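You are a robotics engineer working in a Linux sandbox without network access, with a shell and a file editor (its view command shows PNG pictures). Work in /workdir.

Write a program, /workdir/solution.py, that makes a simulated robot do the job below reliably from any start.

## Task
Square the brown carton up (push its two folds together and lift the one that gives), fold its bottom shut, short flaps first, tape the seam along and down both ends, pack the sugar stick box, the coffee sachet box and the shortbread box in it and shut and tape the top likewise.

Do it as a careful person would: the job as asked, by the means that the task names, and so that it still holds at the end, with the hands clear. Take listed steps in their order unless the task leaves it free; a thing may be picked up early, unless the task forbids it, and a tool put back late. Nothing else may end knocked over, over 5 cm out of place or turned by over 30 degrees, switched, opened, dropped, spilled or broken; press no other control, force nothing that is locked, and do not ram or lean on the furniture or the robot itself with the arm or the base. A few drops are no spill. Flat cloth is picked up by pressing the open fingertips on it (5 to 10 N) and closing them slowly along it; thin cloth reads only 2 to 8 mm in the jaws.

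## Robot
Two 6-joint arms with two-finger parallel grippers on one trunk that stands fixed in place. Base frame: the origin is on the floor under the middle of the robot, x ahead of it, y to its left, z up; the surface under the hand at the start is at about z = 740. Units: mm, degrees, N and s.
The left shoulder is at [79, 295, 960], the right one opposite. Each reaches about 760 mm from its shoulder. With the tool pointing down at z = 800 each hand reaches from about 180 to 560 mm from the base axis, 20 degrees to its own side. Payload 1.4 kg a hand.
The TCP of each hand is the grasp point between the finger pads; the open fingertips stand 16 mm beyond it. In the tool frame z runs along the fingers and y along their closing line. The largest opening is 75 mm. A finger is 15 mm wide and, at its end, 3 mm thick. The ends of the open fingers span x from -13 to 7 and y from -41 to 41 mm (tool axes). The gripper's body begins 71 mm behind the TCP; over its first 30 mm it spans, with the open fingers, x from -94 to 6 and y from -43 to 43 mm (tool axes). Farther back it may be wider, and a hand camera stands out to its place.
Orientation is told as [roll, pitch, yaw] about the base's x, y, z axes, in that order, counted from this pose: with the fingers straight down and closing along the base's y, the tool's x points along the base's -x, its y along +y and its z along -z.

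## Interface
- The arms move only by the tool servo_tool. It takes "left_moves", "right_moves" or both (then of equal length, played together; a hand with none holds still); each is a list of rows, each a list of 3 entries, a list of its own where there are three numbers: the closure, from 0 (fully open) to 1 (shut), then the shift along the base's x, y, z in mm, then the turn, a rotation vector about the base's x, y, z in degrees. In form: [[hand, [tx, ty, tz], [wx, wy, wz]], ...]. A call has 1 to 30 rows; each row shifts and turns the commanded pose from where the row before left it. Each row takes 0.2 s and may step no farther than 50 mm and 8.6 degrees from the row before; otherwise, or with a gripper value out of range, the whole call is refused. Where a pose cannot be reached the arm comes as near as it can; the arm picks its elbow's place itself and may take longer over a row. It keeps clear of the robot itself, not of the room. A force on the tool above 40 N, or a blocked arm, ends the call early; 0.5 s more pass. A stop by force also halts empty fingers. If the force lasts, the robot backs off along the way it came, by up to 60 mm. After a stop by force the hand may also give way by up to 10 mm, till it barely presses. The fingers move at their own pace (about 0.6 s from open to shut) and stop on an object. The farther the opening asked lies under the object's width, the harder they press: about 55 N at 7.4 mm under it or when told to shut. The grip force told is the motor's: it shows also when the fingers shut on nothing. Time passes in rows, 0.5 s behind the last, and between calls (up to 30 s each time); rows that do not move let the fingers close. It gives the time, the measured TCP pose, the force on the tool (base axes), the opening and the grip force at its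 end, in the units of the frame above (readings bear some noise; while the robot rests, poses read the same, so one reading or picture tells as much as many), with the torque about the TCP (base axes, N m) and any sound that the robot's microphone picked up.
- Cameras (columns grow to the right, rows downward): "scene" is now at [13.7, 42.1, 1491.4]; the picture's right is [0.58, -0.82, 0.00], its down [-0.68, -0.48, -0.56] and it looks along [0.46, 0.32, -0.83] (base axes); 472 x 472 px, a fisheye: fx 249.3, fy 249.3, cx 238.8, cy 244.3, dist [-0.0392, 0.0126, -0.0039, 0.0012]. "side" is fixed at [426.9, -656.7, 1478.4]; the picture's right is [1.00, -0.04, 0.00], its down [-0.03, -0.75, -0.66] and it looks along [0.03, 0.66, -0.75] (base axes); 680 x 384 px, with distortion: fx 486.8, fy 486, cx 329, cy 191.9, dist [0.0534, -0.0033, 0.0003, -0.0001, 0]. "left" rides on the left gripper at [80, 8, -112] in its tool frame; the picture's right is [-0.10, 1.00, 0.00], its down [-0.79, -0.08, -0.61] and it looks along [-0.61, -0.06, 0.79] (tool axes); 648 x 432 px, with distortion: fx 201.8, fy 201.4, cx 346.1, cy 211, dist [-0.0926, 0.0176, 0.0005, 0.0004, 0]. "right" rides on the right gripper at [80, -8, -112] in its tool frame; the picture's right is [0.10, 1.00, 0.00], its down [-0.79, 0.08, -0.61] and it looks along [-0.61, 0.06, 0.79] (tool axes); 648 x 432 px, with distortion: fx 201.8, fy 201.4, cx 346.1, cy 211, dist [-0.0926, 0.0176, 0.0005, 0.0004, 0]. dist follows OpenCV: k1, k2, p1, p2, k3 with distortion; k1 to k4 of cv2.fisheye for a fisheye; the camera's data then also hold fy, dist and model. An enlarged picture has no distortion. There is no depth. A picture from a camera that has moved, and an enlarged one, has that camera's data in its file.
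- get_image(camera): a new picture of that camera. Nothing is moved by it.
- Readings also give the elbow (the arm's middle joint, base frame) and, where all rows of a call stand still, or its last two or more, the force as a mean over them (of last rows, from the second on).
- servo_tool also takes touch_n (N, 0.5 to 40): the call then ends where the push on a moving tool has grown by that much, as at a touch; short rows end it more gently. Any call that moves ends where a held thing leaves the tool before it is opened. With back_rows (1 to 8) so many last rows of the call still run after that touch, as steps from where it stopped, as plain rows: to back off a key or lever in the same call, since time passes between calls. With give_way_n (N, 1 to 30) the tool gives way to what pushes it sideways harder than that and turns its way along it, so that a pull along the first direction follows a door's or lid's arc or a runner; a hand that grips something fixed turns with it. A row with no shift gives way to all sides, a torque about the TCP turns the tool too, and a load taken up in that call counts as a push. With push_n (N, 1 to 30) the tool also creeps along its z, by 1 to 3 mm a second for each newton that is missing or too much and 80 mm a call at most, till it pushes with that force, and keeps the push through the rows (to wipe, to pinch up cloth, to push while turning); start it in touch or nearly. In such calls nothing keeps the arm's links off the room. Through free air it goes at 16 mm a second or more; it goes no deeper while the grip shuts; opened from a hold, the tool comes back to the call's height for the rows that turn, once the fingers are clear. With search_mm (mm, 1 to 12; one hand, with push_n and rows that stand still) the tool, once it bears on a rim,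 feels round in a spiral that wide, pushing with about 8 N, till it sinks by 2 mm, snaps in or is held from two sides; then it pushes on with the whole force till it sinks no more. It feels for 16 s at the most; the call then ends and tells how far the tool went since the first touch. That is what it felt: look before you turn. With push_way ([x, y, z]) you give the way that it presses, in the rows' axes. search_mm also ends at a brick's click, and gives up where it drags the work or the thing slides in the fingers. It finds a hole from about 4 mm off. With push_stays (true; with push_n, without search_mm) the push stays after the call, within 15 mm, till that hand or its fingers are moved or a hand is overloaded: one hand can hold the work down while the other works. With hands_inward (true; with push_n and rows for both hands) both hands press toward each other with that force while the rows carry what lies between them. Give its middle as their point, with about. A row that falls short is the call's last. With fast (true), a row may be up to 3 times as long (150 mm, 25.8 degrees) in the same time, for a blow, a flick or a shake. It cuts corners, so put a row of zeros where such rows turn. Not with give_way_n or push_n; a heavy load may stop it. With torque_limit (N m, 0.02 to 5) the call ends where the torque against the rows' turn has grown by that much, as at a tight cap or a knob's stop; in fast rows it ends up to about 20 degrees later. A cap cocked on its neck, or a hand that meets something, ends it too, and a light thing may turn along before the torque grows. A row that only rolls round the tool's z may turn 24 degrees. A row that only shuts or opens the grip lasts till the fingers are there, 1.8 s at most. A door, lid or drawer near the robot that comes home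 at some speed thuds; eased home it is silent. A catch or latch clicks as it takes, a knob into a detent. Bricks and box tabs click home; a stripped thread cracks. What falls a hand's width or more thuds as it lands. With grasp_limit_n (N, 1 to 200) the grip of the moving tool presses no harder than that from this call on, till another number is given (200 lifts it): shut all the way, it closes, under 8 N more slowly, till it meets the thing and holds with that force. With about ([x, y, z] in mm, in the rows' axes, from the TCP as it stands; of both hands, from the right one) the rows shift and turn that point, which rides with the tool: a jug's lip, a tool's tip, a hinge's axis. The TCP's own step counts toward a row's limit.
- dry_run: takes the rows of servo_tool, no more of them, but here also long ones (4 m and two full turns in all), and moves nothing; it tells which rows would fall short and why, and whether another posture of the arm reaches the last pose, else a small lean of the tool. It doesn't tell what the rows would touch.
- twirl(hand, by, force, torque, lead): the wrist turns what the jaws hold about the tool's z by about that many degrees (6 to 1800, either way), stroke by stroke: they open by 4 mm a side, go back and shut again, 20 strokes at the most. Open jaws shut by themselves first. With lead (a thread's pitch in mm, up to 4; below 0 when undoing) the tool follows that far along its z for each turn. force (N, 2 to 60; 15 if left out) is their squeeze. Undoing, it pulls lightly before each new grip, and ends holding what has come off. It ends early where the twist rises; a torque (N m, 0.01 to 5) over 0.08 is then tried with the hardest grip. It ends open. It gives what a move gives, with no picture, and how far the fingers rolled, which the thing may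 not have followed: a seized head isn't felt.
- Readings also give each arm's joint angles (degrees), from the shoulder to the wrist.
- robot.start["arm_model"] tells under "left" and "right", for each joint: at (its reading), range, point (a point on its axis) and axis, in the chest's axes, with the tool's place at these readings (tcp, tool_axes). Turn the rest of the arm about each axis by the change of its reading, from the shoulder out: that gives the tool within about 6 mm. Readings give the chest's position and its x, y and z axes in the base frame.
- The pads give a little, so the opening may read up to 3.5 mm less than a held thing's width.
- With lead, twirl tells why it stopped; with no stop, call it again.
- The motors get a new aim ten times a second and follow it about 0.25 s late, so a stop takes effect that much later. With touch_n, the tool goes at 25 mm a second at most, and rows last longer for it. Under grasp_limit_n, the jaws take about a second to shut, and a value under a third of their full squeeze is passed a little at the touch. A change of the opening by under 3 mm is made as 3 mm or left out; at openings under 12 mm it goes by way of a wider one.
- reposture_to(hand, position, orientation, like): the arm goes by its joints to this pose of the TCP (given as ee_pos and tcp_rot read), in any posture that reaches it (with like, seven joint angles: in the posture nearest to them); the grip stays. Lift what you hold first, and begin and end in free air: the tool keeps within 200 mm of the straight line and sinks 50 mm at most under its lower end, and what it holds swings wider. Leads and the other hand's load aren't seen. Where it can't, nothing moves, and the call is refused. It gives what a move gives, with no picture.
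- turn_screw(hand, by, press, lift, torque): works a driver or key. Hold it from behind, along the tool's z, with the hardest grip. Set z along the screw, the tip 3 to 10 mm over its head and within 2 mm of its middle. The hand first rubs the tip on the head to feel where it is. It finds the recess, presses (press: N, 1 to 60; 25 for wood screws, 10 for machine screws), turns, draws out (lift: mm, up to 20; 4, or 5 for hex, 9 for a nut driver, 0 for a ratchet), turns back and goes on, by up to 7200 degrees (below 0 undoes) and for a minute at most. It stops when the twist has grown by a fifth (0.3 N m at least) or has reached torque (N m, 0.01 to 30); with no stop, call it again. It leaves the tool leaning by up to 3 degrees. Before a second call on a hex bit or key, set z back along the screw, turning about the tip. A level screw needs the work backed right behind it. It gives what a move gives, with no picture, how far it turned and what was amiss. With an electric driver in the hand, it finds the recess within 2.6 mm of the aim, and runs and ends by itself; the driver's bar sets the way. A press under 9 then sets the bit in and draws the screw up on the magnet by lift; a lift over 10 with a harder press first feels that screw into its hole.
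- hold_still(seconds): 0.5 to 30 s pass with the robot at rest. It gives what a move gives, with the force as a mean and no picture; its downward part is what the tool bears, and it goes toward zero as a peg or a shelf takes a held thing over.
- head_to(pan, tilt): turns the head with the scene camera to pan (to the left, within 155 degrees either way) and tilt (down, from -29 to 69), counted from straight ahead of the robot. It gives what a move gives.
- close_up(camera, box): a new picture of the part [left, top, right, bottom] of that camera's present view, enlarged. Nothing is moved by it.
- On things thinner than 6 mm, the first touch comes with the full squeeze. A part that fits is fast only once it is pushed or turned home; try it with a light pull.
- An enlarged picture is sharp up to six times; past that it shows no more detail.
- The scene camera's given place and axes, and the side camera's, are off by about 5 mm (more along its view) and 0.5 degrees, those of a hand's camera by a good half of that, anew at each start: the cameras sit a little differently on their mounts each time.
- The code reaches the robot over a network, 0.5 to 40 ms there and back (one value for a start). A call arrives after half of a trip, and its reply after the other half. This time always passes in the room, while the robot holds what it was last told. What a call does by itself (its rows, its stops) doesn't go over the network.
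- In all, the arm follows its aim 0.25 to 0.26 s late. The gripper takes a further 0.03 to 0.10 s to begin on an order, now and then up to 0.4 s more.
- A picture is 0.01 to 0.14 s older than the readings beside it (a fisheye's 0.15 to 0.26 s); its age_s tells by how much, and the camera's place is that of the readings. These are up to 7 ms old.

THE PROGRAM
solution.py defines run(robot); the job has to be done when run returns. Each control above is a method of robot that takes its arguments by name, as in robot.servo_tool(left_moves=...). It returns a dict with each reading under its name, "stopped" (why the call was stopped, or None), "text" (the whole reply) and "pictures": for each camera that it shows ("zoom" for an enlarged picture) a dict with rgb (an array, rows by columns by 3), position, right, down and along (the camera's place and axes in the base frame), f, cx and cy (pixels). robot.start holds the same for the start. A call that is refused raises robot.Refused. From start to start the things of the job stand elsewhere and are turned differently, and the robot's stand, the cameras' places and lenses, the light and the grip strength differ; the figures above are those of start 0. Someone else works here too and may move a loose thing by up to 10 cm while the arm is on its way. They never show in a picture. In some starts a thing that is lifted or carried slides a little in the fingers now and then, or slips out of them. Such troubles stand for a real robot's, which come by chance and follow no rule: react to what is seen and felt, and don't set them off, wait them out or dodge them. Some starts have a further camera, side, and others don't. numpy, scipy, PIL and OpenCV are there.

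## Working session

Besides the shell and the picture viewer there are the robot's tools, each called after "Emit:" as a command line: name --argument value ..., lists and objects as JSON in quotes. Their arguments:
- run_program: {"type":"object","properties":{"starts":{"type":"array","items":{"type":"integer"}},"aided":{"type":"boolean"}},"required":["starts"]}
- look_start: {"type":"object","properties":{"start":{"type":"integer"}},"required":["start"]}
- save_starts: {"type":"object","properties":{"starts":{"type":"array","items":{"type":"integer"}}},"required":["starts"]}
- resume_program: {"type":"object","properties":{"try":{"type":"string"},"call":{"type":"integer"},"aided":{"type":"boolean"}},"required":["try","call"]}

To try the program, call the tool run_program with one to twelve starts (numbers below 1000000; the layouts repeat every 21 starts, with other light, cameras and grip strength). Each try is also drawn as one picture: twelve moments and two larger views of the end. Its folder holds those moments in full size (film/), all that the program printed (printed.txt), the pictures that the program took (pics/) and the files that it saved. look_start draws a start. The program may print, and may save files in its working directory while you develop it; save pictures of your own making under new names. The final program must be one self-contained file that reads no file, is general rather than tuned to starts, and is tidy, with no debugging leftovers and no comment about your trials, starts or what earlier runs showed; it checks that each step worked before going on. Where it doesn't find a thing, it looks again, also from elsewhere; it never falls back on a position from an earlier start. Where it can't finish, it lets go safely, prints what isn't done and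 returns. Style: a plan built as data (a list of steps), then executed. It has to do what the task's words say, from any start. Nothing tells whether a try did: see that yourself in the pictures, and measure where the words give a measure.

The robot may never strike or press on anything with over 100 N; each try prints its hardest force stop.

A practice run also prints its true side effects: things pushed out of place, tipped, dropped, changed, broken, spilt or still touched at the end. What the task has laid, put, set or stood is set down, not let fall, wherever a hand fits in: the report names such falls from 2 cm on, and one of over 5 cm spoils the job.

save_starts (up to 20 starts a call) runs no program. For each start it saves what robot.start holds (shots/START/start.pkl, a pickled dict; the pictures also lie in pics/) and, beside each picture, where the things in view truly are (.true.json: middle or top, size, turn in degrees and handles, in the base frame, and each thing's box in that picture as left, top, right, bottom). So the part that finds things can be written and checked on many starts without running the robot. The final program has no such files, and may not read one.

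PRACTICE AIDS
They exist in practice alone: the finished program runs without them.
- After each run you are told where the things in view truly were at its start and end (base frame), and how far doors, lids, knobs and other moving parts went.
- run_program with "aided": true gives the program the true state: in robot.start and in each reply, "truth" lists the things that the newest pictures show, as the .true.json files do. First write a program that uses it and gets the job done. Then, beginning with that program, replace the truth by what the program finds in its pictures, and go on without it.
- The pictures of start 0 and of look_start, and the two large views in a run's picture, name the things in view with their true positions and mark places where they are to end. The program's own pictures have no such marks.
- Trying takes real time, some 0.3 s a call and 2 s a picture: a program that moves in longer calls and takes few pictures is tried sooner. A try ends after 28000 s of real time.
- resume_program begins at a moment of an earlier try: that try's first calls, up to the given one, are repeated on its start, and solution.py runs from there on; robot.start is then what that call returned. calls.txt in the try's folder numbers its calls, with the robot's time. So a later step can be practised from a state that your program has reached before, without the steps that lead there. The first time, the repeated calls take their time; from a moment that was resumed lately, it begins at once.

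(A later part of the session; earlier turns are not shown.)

View /workdir/runs/144_start61/film.png

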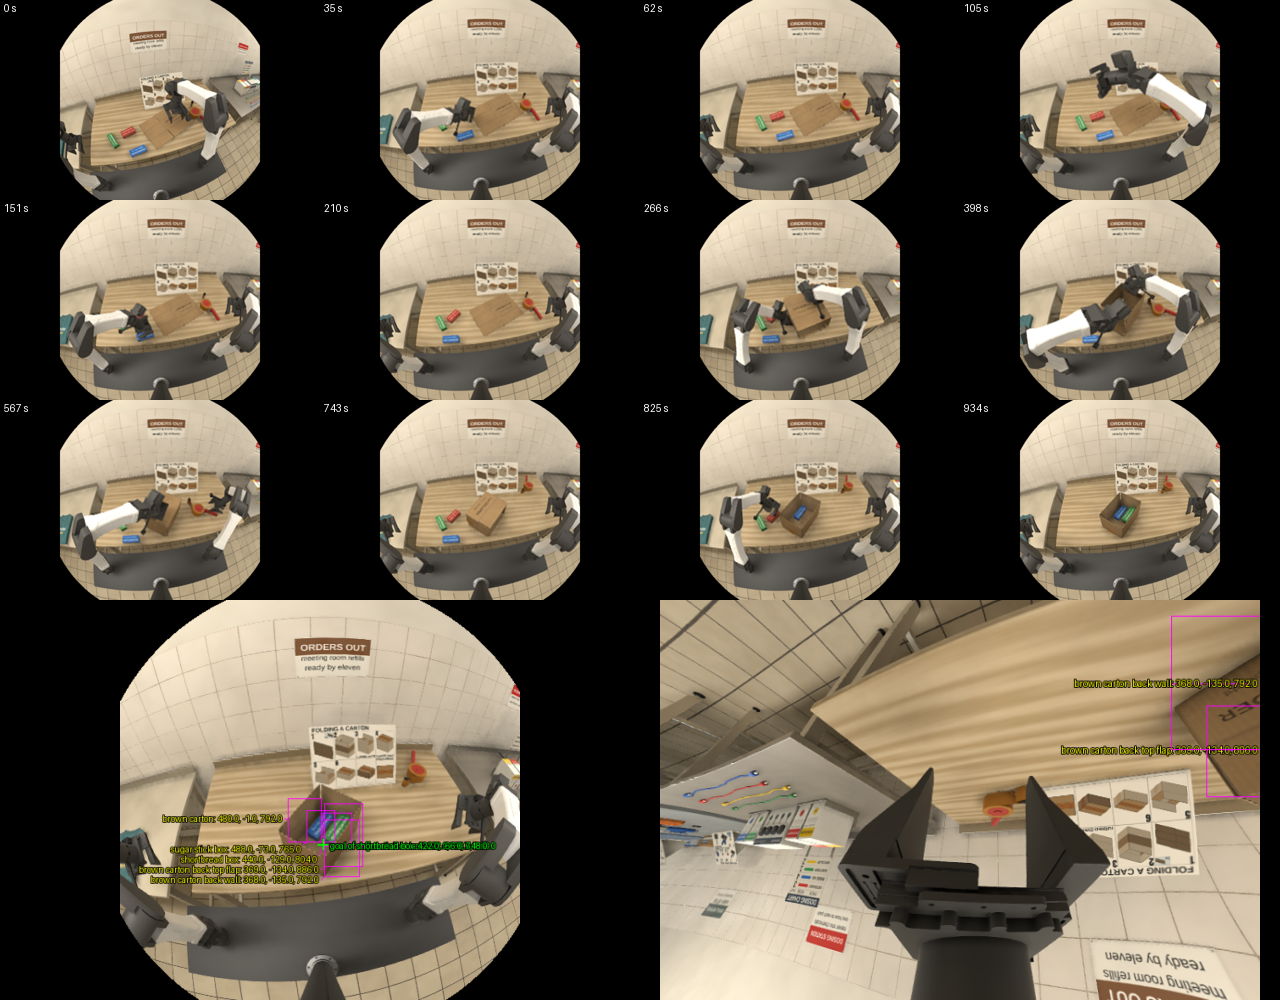

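```bash
cd /workdir && ls runs/144_start61 runs/144_start61/film && ls runs/144_start61/pics | tail -40 && cat runs/144_start61/printed.txt | tail -20 && grep -n "left the\|stop" runs/144_start61/calls.txt | head; sed -n 1,5p runs/144_start61/calls.txt
```

```text
runs/144_start61:
calls.txt
film
film.png
pics
printed.txt
solution.py

runs/144_start61/film:
00_0s.png
01_35s.png
02_62s.png
03_105s.png
04_151s.png
05_210s.png
06_266s.png
07_398s.png
08_567s.png
09_743s.png
10_825s.png
11_934s.png
479_zoom.json
479_zoom.png
480_zoom.json
480_zoom.png
481_zoom.json
481_zoom.png
482_zoom.json
482_zoom.png
483_zoom.json
483_zoom.png
485_zoom.json
485_zoom.png
487_zoom.json
487_zoom.png
492_zoom.json
492_zoom.png
501_zoom.json
501_zoom.png
502_zoom.json
502_zoom.png
503_zoom.json
503_zoom.png
504_zoom.json
504_zoom.png
509_zoom.json
509_zoom.png
510_zoom.json
510_zoom.png
516_zoom.json
516_zoom.png
517_zoom.json
517_zoom.png
522_zoom.json
522_zoom.png
523_zoom.json
523_zoom.png
528_zoom.json
528_zoom.png
529_zoom.json
529_zoom.png
Could not lay the tape gun beside the bottom: the held thing has left the fingers.
Could not lay the tape gun ready: the right hand cannot reach [ 870. -690.  824.].
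Could not lay the tape gun ready: the right hand cannot reach [ 869. -690.  824.].
Could not lay the tape gun ready: the right hand cannot reach [ 869. -690.  824.].
Could not lay the tape gun ready: the right hand cannot reach [ 869. -690.  824.].
Could not lay the tape gun ready: the right hand cannot reach [ 869. -690.  824.].
Not done: lay the tape gun ready, fold the left top flap, fold the right top flap, fold the long top flaps, hold the top shut, take the tape gun to the top, tape the top, lay the tape gun beside the top, see that the top is taped, put the tape gun back.
1 2.0 s servo_tool
2 2.7 s reposture_to
3 6.9 s servo_tool
4 7.6 s reposture_to
5 8.8 s head_to
```

```bash
cd /workdir && awk '$2>590 && $2<720' runs/144_start61/calls.txt | tr '\n' ';' ; echo; ls runs/144_start61/pics | grep png | tr '\n' ' '; cat v/sh.py; cat src/b_arms.py
```

```text
307 593.6 s servo_tool;308 594.7 s servo_tool;309 595.7 s servo_tool;310 596.4 s servo_tool;311 597.1 s servo_tool;312 598.1 s servo_tool;313 598.8 s servo_tool;314 601.2 s servo_tool;315 602.7 s servo_tool;316 604.6 s servo_tool;317 606.6 s servo_tool;318 608.3 s servo_tool;319 610.5 s servo_tool;320 614.6 s servo_tool;321 615.5 s servo_tool;322 616.3 s servo_tool;323 619.8 s servo_tool;324 620.8 s servo_tool;325 622.9 s servo_tool;326 625.8 s servo_tool;327 631.8 s servo_tool;328 631.8 s close_up;329 638.6 s servo_tool;330 640.1 s servo_tool;331 645.3 s servo_tool;332 647.0 s servo_tool;333 649.6 s servo_tool;334 650.3 s servo_tool;335 651.0 s servo_tool;336 652.6 s servo_tool;337 654.4 s servo_tool;338 656.2 s servo_tool;339 658.1 s servo_tool;340 660.2 s servo_tool;341 662.0 s servo_tool;342 664.7 s servo_tool;343 669.2 s servo_tool;344 676.3 s servo_tool;345 680.9 s servo_tool;346 682.4 s servo_tool;347 684.0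 s servo_tool;348 685.1 s servo_tool;349 685.9 s reposture_to;350 690.8 s servo_tool;351 691.6 s reposture_to;352 691.6 s close_up;353 691.9 s close_up;354 697.6 s servo_tool;355 698.7 s hold_still;356 698.7 s get_image;357 704.5 s servo_tool;358 704.5 s close_up;359 705.0 s close_up;360 712.8 s servo_tool;361 714.2 s servo_tool;362 718.7 s servo_tool;363 718.8 s close_up;
000_left.png 000_right.png 000_scene.png 000_side.png 007_scene.png 008_zoom.png 009_zoom.png 010_zoom.png 011_zoom.png 012_zoom.png 013_zoom.png 014_zoom.png 015_zoom.png 016_zoom.png 017_zoom.png 021_left.png 024_left.png 028_left.png 031_left.png 035_left.png 038_left.png 042_left.png 046_left.png 049_left.png 053_left.png 057_left.png 060_left.png 063_zoom.png 064_zoom.png 065_zoom.png 066_zoom.png 068_zoom.png 069_zoom.png 073_right.png 077_right.png 080_right.png 084_right.png 089_right.png 095_right.png 098_right.png 102_right.png 105_right.png 109_right.png 112_right.png 116_right.png 118_zoom.png 119_zoom.png 120_zoom.png 121_zoom.png 123_zoom.png 127_zoom.png 129_zoom.png 140_zoom.png 141_zoom.png 143_zoom.png 145_zoom.png 157_zoom.png 158_zoom.png 159_zoom.png 160_zoom.png 164_zoom.png 171_zoom.png 172_zoom.png 173_zoom.png 176_zoom.png 181_zoom.png 182_zoom.png 187_zoom.png 208_zoom.png 209_zoom.png 210_zoom.png 214_zoom.png 222_zoom.png 223_zoom.png 224_zoom.png 226_zoom.png 233_zoom.png 234_zoom.png 237_zoom.png 243_zoom.png 297_zoom.png 299_zoom.png 321_zoom.png 335_zoom.png 340_zoom.png 348_zoom.png 349_zoom.png 373_zoom.png 398_zoom.png 399_zoom.png 402_right.png 405_zoom.png 406_zoom.png 410_zoom.png 418_zoom.png 419_zoom.png 420_zoom.png 423_zoom.png 430_zoom.png 431_zoom.png 432_zoom.png 433_zoom.png 434_zoom.png 437_zoom.png 439_zoom.png 443_zoom.png 453_zoom.png 454_zoom.png 455_zoom.png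 456_zoom.png 457_zoom.png 458_zoom.png 460_zoom.png 463_zoom.png 467_zoom.png 478_zoom.png 479_zoom.png 480_zoom.png 481_zoom.png 482_zoom.png 483_zoom.png 485_zoom.png 487_zoom.png 492_zoom.png 501_zoom.png 502_zoom.png 503_zoom.png 504_zoom.png 509_zoom.png 510_zoom.png 516_zoom.png 517_zoom.png 522_zoom.png 523_zoom.png 528_zoom.png 529_zoom.png """sh.py RUN [scale] [cols] [names...]: contact sheet of a run's pictures"""
import sys,glob,cv2,numpy as np
run=sys.argv[1]; H=int(sys.argv[2]); cols=int(sys.argv[3]); fs=sorted(glob.glob(f'/workdir/runs/{run}/pics/*.png'))
sel=[f for n in sys.argv[4:] for f in fs if n in f.split('/')[-1]]
ims=[]
for f in sel:
    im=cv2.imread(f); im=cv2.resize(im,(int(im.shape[1]*H/im.shape[0]),H),interpolation=cv2.INTER_CUBIC); cv2.putText(im,f.split('/')[-1][:-4],(3,14),0,.5,(0,255,255),1); ims.append(im)
rows=[np.hstack(ims[i:i+cols]) for i in range(0,len(ims),cols)]; W=max(r.shape[1] for r in rows)
cv2.imwrite('/workdir/v/a.png',np.vstack([np.pad(r,((0,0),(0,W-r.shape[1]),(0,0))) for r in rows]))


# ---------------------------------------------------------------- the arms

JOINT_STOPS = np.array([[-148, -88, 14, -88, 2, -118.0], [173, 118, 175, 88, 178, 118]])
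# an elbow that is nearly straight sways, so the last of its range is left unused
JOINT_LOW, JOINT_HIGH = JOINT_STOPS[0] + [0, 0, 17, 0, 0, 0], JOINT_STOPS[1]
JOINT_STIFFNESS = np.array([80, 80, 80, 15, 12, 10.0])
UPPER_ARM, FOREARM, WRIST_LINK = 264.0, np.array([245.0, 0.0, 60.0]), 74.0
WRIST_TO_TCP = np.array([44.0, 0.0, 166.3])
FLANGE = np.array([[0, 0, 1.0], [0, 1, 0], [-1, 0, 0]])
SHELF = Box(np.array([0, 0, 835.0]), np.eye(3), np.array([310, 1000, 44]))
TABLE_TOP = Box(np.array([700, 0, TABLE - 50]), np.eye(3), np.array([1040, 3000, 100]))


def likeness(q, others):
    """How alike the errors of an arm are at some joint angles and at others."""
    return np.exp(-.5 * (((q - others) / [45, 65, 65, 50, 80, 130]) ** 2).sum(-1))


class Arm:
    """Kinematics, errors, softness and bulk of one arm, and what it was last told."""

    def __init__(self, side):
        self.side, self.sign = side, -1 if side == 'left' else 1
        self.base = np.array([60, -300.0 * self.sign, 960])
        self.pose = self.aim = None
        self.adrift = False
        self.offsets, self.postures, self.bumps = np.zeros(6), np.zeros((1, 6)), np.zeros((1, 6))
        self.unload()

    def unload(self):
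        self.load, self.weight, self.mass_centre = np.zeros((0, 4)), 0.0, np.zeros(3)

    def chain(self, q):
        """The TCP's place and axes as they are read, and each joint's place and axis."""
        R = rot(Z, self.sign * q[0])
        places, axes = [self.base, self.base + R @ [20, 0, 0]], [self.sign * Z] + [R[:, 1]] * 3
        for angle, link in ((q[1], UPPER_ARM * Z), (q[2] - 90, FOREARM), (q[3], WRIST_LINK * X)):
            R = R @ rot(Y, angle)
            places.append(places[-1] + R @ link)
        axes.append(-self.sign * R[:, 2])
        R = R @ rot(Z, -self.sign * (q[4] - 90))
        axes.append(self.sign * R[:, 0])
        R = R @ rot(X, self.sign * q[5]) @ FLANGE
        return places[-1] + R @ WRIST_TO_TCP, R, np.array(places + places[-1:]), np.array(axes)

    def jacobian(self, q):
        """The TCP's shift and turn for a degree of each joint."""
        p, _, places, axes = self.chain(q)
        return np.c_[np.radians(np.cross(axes, p - places)), axes].T

    def learn(self, postures, errors, spreads):
        """Model the hand's errors, measured at some postures, as offsets of the joints and a smooth rest."""
        self.postures, rest = np.array(postures), np.repeat([25, .8], 3)
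        J = np.concatenate([self.jacobian(q) for q in postures])
        spread = 3 * J @ J.T + np.kron(likeness(self.postures[:, None], self.postures), np.diag(rest)) + block_diag(*spreads)
        weights = np.linalg.solve(spread, np.ravel(errors))
        self.offsets, self.bumps = 3 * J.T @ weights, weights.reshape(-1, 6) * rest

    def error(self, q):
        """The shift and turn from where the hand is read to where it truly is."""
        return self.jacobian(q) @ self.offsets + likeness(q, self.postures) @ self.bumps

    def pose_at(self, q, grip):
        return Pose(*self.chain(q)[:2], grip).moved(self.error(q))

    def joints(self, pose):
        """Joint angles that truly give a pose."""
        q = self.inverse(pose)
        for _ in range(2):
            q = self.inverse(pose.moved(-self.error(q)))
        return q

    def inverse(self, pose):
        """Joint angles at which a pose is read; beyond reach, the elbow's angle falls below its range."""
        wrist = pose.p - pose.R @ WRIST_TO_TCP - self.base
        swing = heading(wrist)
        M = rot(Z, -swing) @ pose.R @ FLANGE.T
        pitch = wrapped(np.degrees(np.arctan2(-M[2, 0], M[0, 0])) - 60) + 60
        c, s = cos_sin(pitch)
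        out, up = np.hypot(*wrist[:2]) - 20 - WRIST_LINK * c, wrist[2] + WRIST_LINK * s
        fore, span = np.linalg.norm(FOREARM), np.hypot(out, up)
        bend = np.arccos(np.clip((span ** 2 - UPPER_ARM ** 2 - fore ** 2) / (2 * UPPER_ARM * fore), -1, 1))
        lift = np.degrees(np.arctan2(out, up) - np.arctan2(fore * np.sin(bend), UPPER_ARM + fore * np.cos(bend)))
        elbow = np.degrees(bend + np.arctan2(FOREARM[2], FOREARM[0])) - max(0.0, span - UPPER_ARM - fore)
        return np.array([self.sign * swing, lift, elbow, pitch + 90 - lift - elbow,
                         90 - self.sign * np.degrees(np.arcsin(np.clip(M[1, 0], -1, 1))),
                         self.sign * np.degrees(np.arctan2(-M[1, 2], M[1, 1]))])

    def margin(self, pose):
        """Degrees left to the nearest joint limit."""
        q = self.joints(pose)
        return np.minimum(q - JOINT_LOW, JOINT_HIGH - q).min()

    def nearest(self, pose):
        """Joint angles within their ranges that give a pose, or nearly."""
        def miss(q):
            near = self.pose_at(q, pose.grip)
            return np.r_[near.p - pose.p + (near.R - pose.R) @ TIP, 1.5 * turn_between(pose.R, near.R)]

        q = self.joints(pose)
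        if (q > JOINT_LOW + 3).all() and (q < JOINT_HIGH - 3).all():
            return q
        fit = least_squares(miss, np.clip(q, JOINT_LOW + 4, JOINT_HIGH - 4), bounds=(JOINT_LOW + 3, JOINT_HIGH - 3), max_nfev=20)
        if np.linalg.norm(fit.fun) > 25:
            raise Trouble(f'the {self.side} hand cannot reach {pose.p.round()}')
        return fit.x

    def command(self, pose):
        """The aim beyond a pose that makes the soft joints exert the pose's wrench there."""
        q = self.nearest(pose)
        torque = np.r_[np.degrees(pose.wrench[:3]) / 1000, pose.wrench[3:]] @ self.jacobian(q)
        q = np.clip(q + np.degrees(torque / JOINT_STIFFNESS), *JOINT_STOPS + [[1], [-1]])
        return Pose(*self.chain(q)[:2], pose.grip)

    def firmly(self, pose, force, at=TIP, stretch=88.0):
        """A pose that exerts a force, or as much of it as the arm can without counting as blocked."""
        give = np.linalg.norm(self.command(pose.pushing(force / 2, at)).p - self.command(pose).p) * 2
        return pose.pushing(force * stretch / max(give, stretch), at)

    def bearing(self, pose):
        return pose.pushing(self.weight * Z, self.mass_centre)

    def eased(self, pose, spot=np.zeros(3), spare=8.0):
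        """The pose, tilted outward about a spot of the hand as far as it takes to reach it."""
        axis = np.cross(pose.p - self.base, Z)
        options = [placed(pose.p + pose.R @ spot, rot(axis, tilt) @ pose.R, spot, pose.grip) for tilt in range(0, 60, 2)]
        return next((option for option in options if self.margin(option) > spare), pose)

    def balls(self, q, grip):
        """Balls (x, y, z, radius) that cover the hand, its load and the arm."""
        pose, places = self.pose_at(q, grip), self.chain(q)[2]
        half = JAWS * (1 - grip) / 2
        finger = [(0, 1, 9, 8), (-8, 3, -8, 13), (-4, 4, -33, 12), (-35, 6, -33, 19), (-4, 4, -58, 12),
                  (-45, 5, -58, 21), (-80, 3, -60, 13)]
        hand = [(x, side * (half + y), z, r) for x, y, z, r in finger for side in (-1, 1)]
        hand += [(x, y, -86, 20) for x in (-78, -44, -10) for y in (-27, 0, 27)]
        hand += [(-44, 0, -130, 33), (88, -8 * self.sign, -122, 21), (35, 0, -130, 14)]
        hand = np.r_[np.array(hand, float), self.load]
        elbow, bend, wrist = places[2:5]
        links = [(*wrist, 45), (*bend, 45)] + [(*(bend + (elbow - bend) * k), 42) for k in (.25, .5, .75, 1)]
        return np.r_[np.c_[pose.p + hand[:, :3] @ pose.R.T, hand[:, 3]], links]

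    def gaps(self, path, grip, boxes, others=()):
        """How far the arm keeps, at each of some joint angles, from its base, each box, each group of other balls and the axis it swings about."""
        balls = np.array([self.balls(q, grip) for q in path])
        centres, radii = balls[..., :3], balls[..., 3]
        offset = centres - self.base
        column = np.hypot(np.maximum(np.hypot(offset[..., 0], offset[..., 1]) - 62, 0), np.maximum(offset[..., 2] - 30, 0))
        gaps = [column] + [box.distance(centres) for box in [SHELF, TABLE_TOP, *boxes]]
        gaps += [(np.linalg.norm(centres[:, :, None] - group[:, :3], axis=-1) - group[:, 3]).min(-1) - 25 for group in others]
        wrist_out = [(self.chain(q)[2][4] - self.base) @ toward(self.sign * q[0]) for q in path]
        return np.c_[(np.array(gaps) - radii).min(-1).T, np.array(wrist_out) - 50]


def joint_line(start, end, step=4.0):
    return np.linspace(start, end, int(abs((end - start) * [2, 2, 1.5, 1, 1, .7]).max() / step) + 2)


def find_route(start, end, clear):
    """Joint angles from start to end, by a few random detours if the direct way is not clear."""
    if clear(start, end):
        return [start, end]
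    random = np.random.default_rng(0)
    trees = [[[start]], [[end]]]
    for attempt in range(600):
        grown, other = trees[attempt % 2], trees[1 - attempt % 2]
        branch = grown[random.integers(len(grown)) if attempt % 4 > 1 else 0]
        aim = other[0][0] if random.random() < .5 else branch[-1]
        via = branch[-1] + (aim - branch[-1]) * random.random() + random.normal(size=6) * random.uniform(4, 25)
        via = np.clip(via, JOINT_LOW + 8, JOINT_HIGH - 8)
        if not clear(branch[-1], via):
            continue
        grown.append(branch + [via])
        for meeting in sorted(other, key=lambda b: np.linalg.norm(b[-1] - via))[:2]:
            if clear(via, meeting[-1]):
                route = (grown[-1] + meeting[::-1])[::1 if attempt % 2 == 0 else -1]
                for i in range(len(route) - 2, 0, -1):
                    if clear(route[i - 1], route[i + 1]):
                        del route[i]
                return route
    return None


class Body:
    """Moves the two arms and keeps the latest readings."""

    def __init__(self, robot):
        self.robot, self.reading, self.sounds = robot, robot.start, ''
        self.left, self.right = self.arms = Arm('left'), Arm('right')
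        for arm in self.arms:
            self.resync(arm, 1 - self.opening(arm) / JAWS)

    def call(self, name, **arguments):
        try:
            reply = getattr(self.robot, name)(**arguments)
        except self.robot.Refused as refusal:
            raise Trouble(f'{name} was refused ({refusal})') from None
        if 'left_ee_pos' in reply:
            self.reading = reply
        self.sounds += ''.join(line for line in reply['text'].split('\n') if 'heard' in line)
        return reply

    def opening(self, arm):
        return self.reading[arm.side + '_grip_width']

    def read(self, arm):
        R = Rotation.from_euler('xyz', self.reading[arm.side + '_tcp_rot'], degrees=True).as_matrix() @ DOWN
        return Pose(np.array(self.reading[arm.side + '_ee_pos'], float), R, 1 - self.opening(arm) / JAWS)

    def measured(self, arm):
        hand = self.read(arm)
        return hand.moved(arm.error(arm.inverse(hand)))

    def balls(self):
        return np.concatenate([arm.balls(arm.inverse(self.read(arm)), self.read(arm).grip) for arm in self.arms])

    def resync(self, arm, grip):
        grip = float(np.clip(grip, 0, 1))
        arm.pose, arm.aim, arm.adrift = self.measured(arm).gripping(grip), self.read(arm).gripping(grip), True

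    def stay(self, name, **arguments):
        """Make a call that is to leave both hands where they are, and bring them back if it is stopped."""
        poses = {arm: [arm.pose] for arm in self.arms}
        if self.call(name, **arguments)['stopped']:
            for arm in self.arms:
                self.resync(arm, arm.aim.grip)
            self.move(poses)

    def wait(self, seconds):
        self.stay('hold_still', seconds=seconds)

    def anchor(self, arm):
        """Tell a hand its aim outright: rows only add to it, and after a stop it is known but roughly."""
        arm.adrift = False
        with suppress(Trouble):
            self.stay('reposture_to', hand=arm.side, position=arm.aim.p.tolist(), like=self.reading[arm.side + '_joint angles'],
                      orientation=Rotation.from_matrix(arm.aim.R @ DOWN).as_euler('xyz', degrees=True).tolist())

    def play(self, paths, step, turn, options):
        """Play the lists of poses in paths together; gives why it ended early, if it did, and at which pose."""
        rows, aims, stage = {arm: [] for arm in paths}, {arm: [arm.aim] for arm in paths}, []
        for i in range(max(map(len, paths.values()))):
            goals = {arm: arm.command(path[min(i, len(path) - 1)]) for arm, path in paths.items()}
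            steps = {arm: (goal.p - aims[arm][-1].p, turn_between(aims[arm][-1].R, goal.R)) for arm, goal in goals.items()}
            count = int(max(max(np.linalg.norm(d) / step, np.linalg.norm(w) / turn) for d, w in steps.values())) + 1
            stage += [i] * count
            for arm, (d, w) in steps.items():
                for _ in range(count):
                    rows[arm].append([float(goals[arm].grip), (d / count).tolist(), (w / count).tolist()])
                    aims[arm].append(Pose(aims[arm][-1].p + d / count, turned(w / count) @ aims[arm][-1].R, goals[arm].grip))
        for first in range(0, len(stage), 30):
            reply = self.call('servo_tool', **{arm.side + '_moves': rows[arm][first:first + 30] for arm in paths}, **options)
            row = re.search(r'row (\d+)', reply['stopped'] or '')
            last = min(first + (int(row[1]) if row else 30), len(stage))
            for arm in paths:
                arm.aim = aims[arm][last]
            if reply['stopped'] or 'out of reach' in reply['text']:
                for arm in self.arms if reply['stopped'] else paths:
                    self.resync(arm, arm.aim.grip)
                return reply['stopped'] or 'a pose was out of reach', stage[last - 1]
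        for arm, path in paths.items():
            arm.pose = path[-1]
        return None, None

    def move(self, paths, step=20.0, turn=7.0, **options):
        """Lead arms through their lists of poses, going on once, more slowly, after a stop.

        A stop relaxes both arms, so an idle one has to take up its push again."""
        idle = {arm: [arm.pose] for arm in self.arms if arm not in paths and arm.pose.wrench.any()}
        for pace in (step, step * .6):
            reason, stage = self.play(paths, pace, turn, options)
            if not reason:
                return
            if idle:
                self.play(idle, 20, 7, {})
            if 'left the tool' in reason:
                raise Slipped('the held thing has left the fingers')
            paths = {arm: path[min(stage + ('reach' in reason), len(path) - 1):] for arm, path in paths.items()}
        raise Trouble(reason)

    def go(self, arm, *path, **options):
        self.move({arm: path}, **options)

    def route(self, arm, goal, boxes):
        """Poses that take an arm to a goal clear of the boxes and of the other arm."""
        other = self.arms[arm is self.left]
        others = [other.balls(q, other.aim.grip) for q in (other.inverse(other.aim), other.nearest(other.pose))]
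        others.append(np.array([[*other.base + height * Z, 70] for height in (-50, 30)]))
        start, end, grip = arm.nearest(arm.pose), arm.nearest(goal), min(arm.pose.grip, goal.grip)
        at_ends = arm.gaps([start, end], grip, boxes, others)

        def clear(room, a, b):
            line = joint_line(a, b)
            need = (at_ends - 2 + abs(line[:, None] - [start, end]).max(-1, keepdims=True) / 2).min(1)
            return (arm.gaps(line, grip, boxes, others) > np.minimum(need, room)).all()

        corners = find_route(start, end, partial(clear, 22)) or find_route(start, end, partial(clear, 10))
        if corners is None:
            raise Trouble(f'no clear way for the {arm.side} hand')
        poses = [arm.pose_at(q, goal.grip) for a, b in zip(corners, corners[1:]) for q in joint_line(a, b, 7)[1:]]
        return [arm.bearing(pose) for pose in poses[:-1] + [goal]]

    def travel(self, arm, goal, boxes):
        self.go(arm, *self.route(arm, goal, boxes), step=35, turn=8.4)
        if arm.adrift:
            self.anchor(arm)
```

```bash
cd /workdir && python3 v/sh.py 144_start61 400 3 349_z 373_z 398_z 399_z 402_r 405_z && sed -n 308,700p src/e_job.py
```

```text
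        left, rated = self.left, []
        for way, lean in ((way, lean) for lean in leans for way in (1, -1)):
            pose = box_grasp(box, way, lean)
            reach = min(left.margin(pose.shifted(height * Z)) for height in (0, 70))
            if reach > 6:
                room = left.gaps([left.joints(pose)], OPEN, others).min()
                rated.append((min(reach, 20) + 3 * min(room, 6) - abs(lean - PACKING_LEAN) / 10, room, way, lean))
        return max(rated)[2:] if rated and max(rated)[1] > -6 else None

    def others(self, name):
        return [box for box in self.obstacles() if box is not self.goods[name]]

    def spot(self, purpose):
        roomy, cramped = np.array(PLACES[purpose], float)
        room = min([sheet.distance(np.array([440, -200, TABLE])) for sheet in self.room.fixtures], default=np.inf)
        return roomy + (cramped - roomy) * np.interp(room, (125, 235), (1, 0))

    def place(self, purpose):
        return Carton(*self.spot(purpose), tip=90 * (purpose == 'lying'))

    def squaring_place(self):
        """The nearest place of the flat carton at which both hands have room to square it up."""
        carton, spot, slack = self.carton, self.spot('squaring'), np.array([17, 22, 2])
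        x, y, yaw = np.clip([carton.x, carton.y, carton.yaw], spot - slack, spot + slack)
        return replace(carton, x=max(x, self.room.front + 100), y=y, yaw=yaw)

    def work_space(self):
        """Boxes that cover the table where the carton is going to be handled, and where goods are to be towed."""
        carton, boxes = self.carton, []
        for box in self.goods.values():
            if self.best_grasp(box, LEANS, []) is None:
                way = heading(self.left.base - box.centre)
                boxes.append(on_table(*(box.centre + 100 * toward(way))[:2], way, (200, 130, 100)))
        if carton.corner < 60:
            place = self.squaring_place()
            stages = [carton.between(place, k) for k in (0, .5, 1)]
            boxes += [on_table(stage.x, stage.y, stage.yaw, (LENGTH + WIDTH + 20, 290, 100)) for stage in stages]
            boxes.append(on_table(*place.at(-LENGTH)[:2], place.yaw, (90, 110, 100)))
            carton = place.standing_at(place.at(-WIDTH / 2 - 14))
        if carton.tip or not carton.floored:
            boxes.append(on_table(*self.spot('packing'), (LENGTH + 90, 280, 100)))
        stages = [carton.between(self.place('folding'), k) for k in (0, .5, 1)]
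        return boxes + [on_table(stage.x, stage.y, stage.yaw, (LENGTH + 50, 280, 100)) for stage in stages]

    def well_placed(self, box, others):
        return (min(space.distance(box.points(4)).min() for space in self.work_space()) > 0
                and self.best_grasp(box, [PACKING_LEAN], others) is not None)

    def free_places(self, name):
        """Places for a box where it is out of the way and easy to take, the nearest first."""
        box, others, places = self.goods[name], self.others(name), []
        for x in np.arange(self.room.front + 50, 600, 25):
            for y in np.arange(100, self.room.left - 50, 25):
                for yaw in (0, -45, -90, 45):
                    place = on_table(x, y, yaw, box.size)
                    roomy = on_table(x, y, yaw, box.size + [30, 75, 0]).points(5)
                    corners = place.points()
                    if (corners[:, 0].min() > self.room.front + 20 and corners[:, 1].max() < self.room.left - 20
                            and all(other.distance(roomy).min() > 0 for other in others)):
                        places.append(place)
        places.sort(key=lambda place: np.linalg.norm(place.centre - box.centre))
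        return (place for place in places if self.well_placed(replace(place, size=place.size + [30, 30, 0]), others))

    def take_box(self, name, leans):
        """Lift a box with the left hand, aiming aside if a finger lands on it; gives the lean of the grasp."""
        left = self.left

        def choice(goods):
            way_and_lean = self.best_grasp(goods[name], leans, self.others(name))
            if way_and_lean is None:
                raise Trouble(f'the {name} cannot be taken where it is')
            return way_and_lean

        def above(height, goods):
            return {left: box_grasp(goods[name], *choice(goods)).shifted(height * Z)}

        self.approach(self.see_goods, partial(above, 75))
        for aside in (0, 10, -10, 20, -20):
            self.go(left, above(45, self.goods)[left], step=10)
            goods = self.approach(self.see_goods, partial(above, 45))
            box, (way, lean) = goods[name], choice(goods)
            pose = box_grasp(box, way, lean).shifted(aside * box.axes[:, 1])
            self.go(left, pose.shifted(45 * Z), pose, step=14)
            if self.body.measured(left).p[2] < pose.p[2] + 12:
                break
        self.go(left, pose.gripping(SHUT), grasp_limit_n=18)
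        if abs(self.body.opening(left) + 2 - box.size[1:]).min() > 6:
            self.go(left, pose, pose, pose.shifted(70 * Z))
            raise Trouble(f'the left hand has not got the {name}')
        balls = box.centre + np.outer((-40, 0, 40), box.axes[:, 0])
        left.load = np.c_[(balls - pose.p) @ pose.R, [28] * 3]
        left.weight, left.mass_centre = GOODS_WEIGHT, left.load[1, :3]
        self.box_in_hand = name, self.goods.pop(name), lean
        self.go(left, left.bearing(pose.gripping(SHUT).shifted(70 * Z)), step=15)
        return lean

    def set_box_down(self, pose, nudge=0 * Z):
        left = self.left
        pose = pose.gripping(SHUT)
        above = left.eased(pose.shifted(45 * Z), spare=16)
        shift = self.settle(left, left.bearing(above))
        self.go(left, *[left.bearing(left.eased(pose.shifted(shift + 10 * Z + way))) for way in (0, nudge)],
                left.eased(pose.shifted(shift * [1, 1, 0] + nudge - 3 * Z)), step=8)
        left.unload()
        pose = left.pose.gripping(1 - (self.body.opening(left) + 13) / JAWS)
        self.go(left, pose, pose, pose, above.gripping(pose.grip), step=12)

    def put_box(self, name, place, lean):
        """Set the box in the left hand down on the table."""
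        left, poses = self.left, [box_grasp(place, way, lean) for way in (1, -1)]
        pose = max(poses, key=lambda pose: min(left.margin(pose), left.margin(pose.shifted(70 * Z))))
        self.travel(left, pose.gripping(SHUT).shifted(70 * Z))
        self.set_box_down(pose)
        self.goods[name] = place

    def drag_nearer(self, name):
        """Tow a box that is out of reach toward the left arm by a fingertip on its top."""
        def plan(goods):
            box, others, rated = goods[name], self.others(name), []
            for arm, way, aside in product(self.body.arms, (1, -1), range(-75, 76, 15)):
                points = []
                for point, middle in towing(box, way, heading(self.left.base - box.centre) + aside):
                    if (min(arm.margin(dragging(arm, point + height * Z)) for height in (0, 50)) < 4
                            or min(other.distance(point + 8 * Z) for other in others) < 40
                            or middle[0] < self.room.front + 70 or middle[1] > self.room.left - 70):
                        break
                    points = points + [point]
                    before, after = (np.linalg.norm((place - self.left.base)[:2]) for place in (box.centre, middle))
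                    if len(points) > 3 and after < before - 15:
                        stretch = np.linalg.norm(points - arm.base, axis=1).max()
                        rated.append((max(after, 500) + max(stretch, 650) + 2 * len(points), arm, points))
            if not rated:
                raise Trouble(f'the {name} is out of reach')
            return min(rated, key=lambda option: option[0])[1:]

        def waiting(goods):
            arm, points = plan(goods)
            return {arm: dragging(arm, points[0] + 50 * Z)}

        arm, points = plan(self.approach(self.see_goods, waiting))
        shift = self.settle(arm, dragging(arm, points[0] + 25 * Z)) * [1, 1, 0]
        points = [point + shift for point in points]
        self.go(arm, dragging(arm, points[0] + 8 * Z), dragging(arm, points[0], -4 * Z), step=9)
        self.go(arm, *[dragging(arm, point, 1.5 * unit(point - last) - 4 * Z) for last, point in zip(points, points[1:])], step=12)
        self.go(arm, dragging(arm, points[-1]), dragging(arm, points[-1] + 50 * Z))

    def tidy_goods(self):
        """Move the goods that are in the carton's way or out of reach."""
        for _ in range(12):
            goods = self.see_goods()
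            astray = [name for name, box in goods.items() if not self.well_placed(box, self.others(name))]
            if not astray:
                return
            astray.sort(key=lambda name: np.linalg.norm(goods[name].centre - self.left.base))
            handy = [name for name in astray if self.best_grasp(goods[name], LEANS, self.others(name))]
            name, place = next(((name, place) for name in handy for place in self.free_places(name)), (None, None))
            if name:
                self.put_box(name, place, self.take_box(name, LEANS))
            elif handy == astray:
                raise Trouble(f'there is no room for the {astray[0]}')
            else:
                self.drag_nearer(next(name for name in astray if name not in handy))
            self.park()
        raise Trouble('the goods are not ready')

    def put_in(self, name):
        """Set a box down at the right end of the carton, clear of the left flap; gives the height at which its top then lies over the floor."""
        left, (across, roll, under) = self.left, PACKING[name]
        self.take_box(name, [PACKING_LEAN])
        carton, size, floor = self.see_carton(), GOODS[name], self.packed.get(under, 0)
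        top = floor + size[1] + size[2] - self.body.opening(left) - 2

        def over(u, n, t, roll=0.0):
            return left.eased(Pose(carton.at(u, n, t), rot(carton.a, roll) @ wedge(carton, 0, PACKING_LEAN)))

        depth = -SHORT_HINGE + BOARD / 2 + floor + size[2] - 8 + abs(roll) * .45
        entry = [over(5, 0, 195), over(15, 0, 140), over(30, 0, 100), over(36, across * .5, depth + 65, roll * .5)]
        self.travel(left, entry[0])
        self.go(left, *map(left.bearing, entry[1:]), step=14)
        self.set_box_down(over(38, across, depth, roll), 14 * carton.a)
        self.go(left, *[pose.gripping(left.pose.grip) for pose in entry[:0:-1]], over(5, 0, 175).gripping(left.pose.grip), step=16)
        self.park()
        return top

    def pack(self, name):
        top = GOODS[name][2]
        for _ in range(3):
            if self.eyes.shows_inside(self.see_carton(), name):
                self.packed[name] = top
                self.goods.pop(name, None)
                return
            self.tidy_goods()
            top = self.put_in(name)
        raise Trouble(f'the {name} is not in the carton')

    def slide_carton(self):
        """Slide the flat carton to its place under a fingertip of each hand."""
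        def fingers(carton, height=0.0, press=0.0, goal=None):
            poses = {}
            for arm in self.body.arms:
                point = carton.at(120 * arm.sign) * [1, 1, 0]
                pull = 0 * Z if goal is None else goal.at(120 * arm.sign) * [1, 1, 0] - point
                poses[arm] = dragging(arm, point + (TABLE + 11 + height) * Z, 4.5 * pull / max(np.linalg.norm(pull), 10) - press * Z)
            return poses

        for _ in range(4):
            if self.see_carton().near(self.squaring_place(), 16, 4):
                return
            carton = self.approach(self.see_carton, lambda carton: fingers(carton, 40))
            place = self.squaring_place()
            beyond = carton.between(place, 2)
            self.together([fingers(carton, 8), fingers(carton, 0, 8)], step=9)
            self.together([fingers(carton.between(place, k), 0, 8, beyond) for k in np.linspace(0, 1, 6)], step=10)
            self.together([fingers(place, 0, 8), fingers(place), fingers(place, 40)], step=12)
            self.carton = place
        raise Trouble('the carton does not come to its place')

    def square_up(self):
        """Push the two folds together, lift the one that gives, and crease the tube well past square."""
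        left, right = self.left, self.right

        def hands(carton):
            """Where the left fold is to be pushed to, the finger that stops it there, and the one by the right fold."""
            a, away = carton.a, np.cross(Z, carton.a)
            reach = LENGTH / 2 + WIDTH / 2 * cos_sin(carton.corner)[0]
            stop = carton.at(-reach - 14) * [1, 1, 0] + TABLE * Z
            upright = pointing(-Z, -away)
            leaning = left.eased(touching(stop - 3 * a, -Z, rot(away, -32) @ upright), TIP, 14).R
            return stop, touching(stop - 3 * a, -Z, leaning), touching(stop + (2 * reach + 36) * a, -Z, rot(away, -4) @ upright)

        def waiting(carton):
            _, backing, lifter = hands(carton)
            return {left: backing.shifted(35 * Z), right: lifter.shifted(35 * Z)}

        carton = self.approach(self.see_carton, waiting)
        a, away = carton.a, np.cross(Z, carton.a)
        stop, backing, lifter = hands(carton)
        R = lifter.R
        self.move({left: [backing.shifted(8 * Z), backing.pushing(-4 * Z), backing.pushing(-14 * Z)],
                   right: [lifter.shifted(8 * Z), lifter.pushing(-3 * Z)]}, step=8)
        backing = replace(backing, p=self.body.measured(left).p)
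        lifter = lifter.shifted((self.body.measured(right).p - lifter.p) * Z)
        self.go(right, lifter.shifted(1.5 * Z), lifter.shifted(1.5 * Z - 31 * a).pushing(-4 * a), step=7)
        lifter = replace(lifter, p=self.body.measured(right).p * [1, 1, 0] + lifter.p * Z)
        spot = np.array([0, 5, 4.0])
        hinge = lifter.p + R @ spot - (WIDTH + 7) * a - 8.5 * Z
        for force, lift in ((12, 10), (18, 15), (23, 19), (26, 23), (26, 33)):
            self.move({left: [backing.pushing(0.7 * force * a - 14 * Z)] * 3,
                       right: [lifter.shifted(lift * Z).pushing(-force * a, spot)] * 3}, step=10)

        def fold(angle):
            c, s = cos_sin(angle)
            return hinge + WIDTH * (a * c + Z * s)

        def squeeze(angle):
            return np.interp(angle, (15, 30, 45, 60, 90), (21, 14, 9, 5.5, 2.5))

        def raising(angle):
            axes = rot(a, np.interp(angle, (30, 90), (0, 26))) @ R
            return placed(fold(angle) + 2 * Z, axes, spot).pushing(unit(stop - fold(angle)) * squeeze(angle), spot)

        def raise_fold(angles):
            self.move({left: [backing.pushing(0.7 * squeeze(angle) * a - min(14, 4 + squeeze(angle)) * Z) for angle in angles],
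                       right: [raising(angle) for angle in angles]}, step=12)

        def creasing(angle, share, down, side):
            axes = rot(a, 26 + 6 * share) @ rot(away, -41 * share + max(0, angle - 90) / 4) @ R
            contact = spot + share * np.array([0, 1, -6])
            place = fold(angle) + BOARD * cos_sin(angle)[1] * a + 2 * Z
            return placed(place, axes, contact).pushing(-side * cos_sin(angle)[1] * a - down * Z, contact)

        raise_fold(range(15, 46, 3))
        if (self.body.measured(right).p - right.pose.p) @ a > 16:
            self.go(right, *[placed(fold(angle) + 25 * a, R, spot) for angle in (45, 30, 15, 5)], step=12)
            raise Trouble('the fold did not give')
        raise_fold(range(50, 91, 5))
        self.go(right, *[creasing(90, k, 2 + 6 * k * k, 2.5) for k in np.linspace(.1, 1, 10)], step=10)
        self.go(left, backing.shifted(10 * Z - 12 * a), backing.shifted(100 * Z - 60 * a), step=15)
        self.carton = replace(carton, corner=135.0).standing_at(stop + (LENGTH / 2 - 60) * a)
        self.park(left)
        self.go(right, *[creasing(angle, 1, 8, 2.5) for angle in np.linspace(90, 140, 10)], step=10)
        self.body.wait(20)
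        self.go(right, *[creasing(angle, 1, 3.5, 1) for angle in np.linspace(140, 95, 8)], step=10)
        self.go(right, right.pose.relaxed().shifted(40 * a + 50 * Z), step=12)
        self.carton = replace(carton, corner=92.0).standing_at(stop + LENGTH / 2 * a)
        self.park(right)
        if not 72 < self.see_carton().corner < 112:
            raise Trouble('the carton does not stay square')

    def lay_down(self):
        """Carry the taped carton between two fingertips and lay it with its open end toward the robot.

        Squeezed off its middle, a carton that stands with its shut end up swings over as it is lifted."""
        def squeezing(point, yaw, force=0.0, gap=0.0):
            poses = {}
            for arm, R in ((self.left, tilted(-70, 50, 30)), (self.right, tilted(*lookup(yaw, [(-80, 60, 45), (-47, 64, 57), (-33, 74, 57)]), 72))):
                inward = -arm.sign * toward(yaw)
                wall = point - (LENGTH / 2 + BOARD + gap) * inward
                poses[arm] = touching(wall, inward, arm.eased(placed(wall, R), TIP).R).pushing(force * (inward + Z / 15))
            return poses

        def spot(carton):
            return carton.at(0, 50, 15) if carton.tip else carton.at(0, -50, -15)

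        for _ in range(3):
            carton = self.see_carton()
            if carton.near(self.place('lying'), 40, 10) if carton.tip else not carton.flaps['back']:
                return
            carton = self.approach(self.see_carton, lambda carton: squeezing(spot(carton), carton.yaw, 0, 40))
            goal = carton.tumbled()[0] if carton.flaps['back'] else carton
            goal = goal.between(self.place('lying'), 1)
            start, end, away = spot(carton), spot(goal), np.cross(Z, goal.a)
            # share of the way, and how far above and short of the straight line
            stages = [(0, 20, 0), (1, 20, 0)] if carton.tip else [(0, 53, -5), (.3, 73, 3), (1, 62, 35), (1, 47, 25)]
            self.together([squeezing(start, carton.yaw, 0, 4), squeezing(start, carton.yaw, 10)], step=8)
            self.together([squeezing(start + (end - start) * share + above * Z - short * away, carton.between(goal, share).yaw, 10)
                           for share, above, short in stages + [(1, -3, 0)]], step=6)
            self.together([squeezing(end, goal.yaw), squeezing(end + 10 * Z, goal.yaw, 0, 40)], step=8)
            self.carton = goal
            self.park()
        raise Trouble('the carton does not come to lie in its place')

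    def hook_flap(self):
        """Raise the lying carton's upper flap on one finger until the jaws can shut on it; gives the carton then."""
        left, hooked = self.left, 20.0 if self.carton.floored else 35.0

        def tipped(carton, by):
            """The carton tipped about its far edge, and drawn a little nearer."""
            c, s = cos_sin(by)
            shift = np.cross(Z, carton.a) * (carton.foot * (1 - c) + (WIDTH / 2 + BOARD) * s - by / 2)
            return replace(carton, tip=90 - by).standing_at(carton.centre + shift)

        def under(carton, by):
            R = by_handle(tipped(carton, hooked)).R
            return Pose(by_handle(tipped(carton, by)).p + np.interp(by, (0, hooked), (-12, JAWS / 2 - 4)) * R[:, 1], R, OPEN)

        carton = self.approach(self.see_carton, lambda carton: {left: under(carton, 0).backed(70)})
        self.go(left, under(carton, 0).backed(65), *[under(carton, by) for by in np.linspace(0, hooked, 5)], step=14)
        pose = by_handle(tipped(carton, hooked))
        self.shut_on_flap(left, *[pose.shifted((1 - k) * (JAWS / 2 - 4) * pose.R[:, 1]).gripping(k) for k in np.linspace(.15, 1, 7)])
        return tipped(carton, hooked)

    def take_handle(self):
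        """Take the back flap. That of a lying carton is come at from a little above, which keeps the hand off the robot's shelf."""
        carton = self.approach(self.see_carton, lambda carton: {self.left: by_handle(carton, -carton.tip / 9).backed(75).gripping(OPEN)})
        self.take_flap(self.left, by_handle(carton))
        return carton

    def stand_up(self):
        """Take the lying carton by its upper flap and stand it with that end up."""
        left, pose = self.left, by_handle(self.see_carton())
        start = self.take_handle() if min(left.margin(pose), left.margin(pose.backed(75))) > 7 else self.hook_flap()
        end = start.between(self.place('packing' if start.floored else 'folding'), 1)
        path = [by_handle(start.between(end, k)).shifted(22 * min(1, 4 * k) * Z).pushing(1.2 * Z) for k in np.linspace(0, 1, 9)[1:]]
        self.go(left, *path, step=20, turn=4)
        self.go(left, by_handle(end), step=8)
        self.leave_flap(left)
        self.carton = end
        self.park()
        if self.see_carton().tip:
            raise Trouble('the carton does not stand')

    def within_reach(self, gun):
        """The gun, turned a little about its grip if the right hand needs that; the shutting jaws turn it so."""
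        grip = gun_grasp(gun, FROM_BEHIND).p
        for turn in np.linspace(0, np.clip(wrapped(heading(grip - self.right.base) - heading(gun.axes[:, 0])), -15, 15), 4):
            axes = rot(Z, turn) @ gun.axes
            place = Box(grip - axes @ GUN_GRIP, axes, gun.size)
            if self.right.margin(gun_grasp(place, FROM_BEHIND)) > 6:
                break
        return place

    def move_gun(self, place):
        """Carry the gun low over the table to a place, unless it is there."""
        right, goal, grasp = self.right, self.within_reach(place), partial(gun_grasp, hold=FROM_BEHIND)
        for _ in range(3):
            gun = self.see_gun()
            if any(close_to(grasp(gun), grasp(spot), 22, 12) for spot in (place, goal)):
                return
            gun = self.approach(self.see_gun, lambda gun: {right: grasp(self.within_reach(gun)).backed(80).gripping(OPEN)})
            self.take_gun(self.within_reach(gun), FROM_BEHIND)
            self.go(right, *[right.bearing(pose.shifted(15 * Z)) for pose in (right.pose, grasp(goal))], grasp(goal), turn=5)
            self.leave_gun(goal)
            self.park()
        raise Trouble('the tape gun does not come to its place')

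    def take_gun(self, gun, hold):
        right, pose = self.right, gun_grasp(gun, hold)
        self.go(right, pose.backed(70).gripping(OPEN), pose.gripping(OPEN))
        self.go(right, pose.gripping(HALF), pose, grasp_limit_n=200)
        if not 17 < self.body.opening(right) < 28:
            raise Trouble('the right hand has not got the gun')
        right.load = np.c_[in_hand(GUN_BALLS[:, :3], hold), GUN_BALLS[:, 3]]
```

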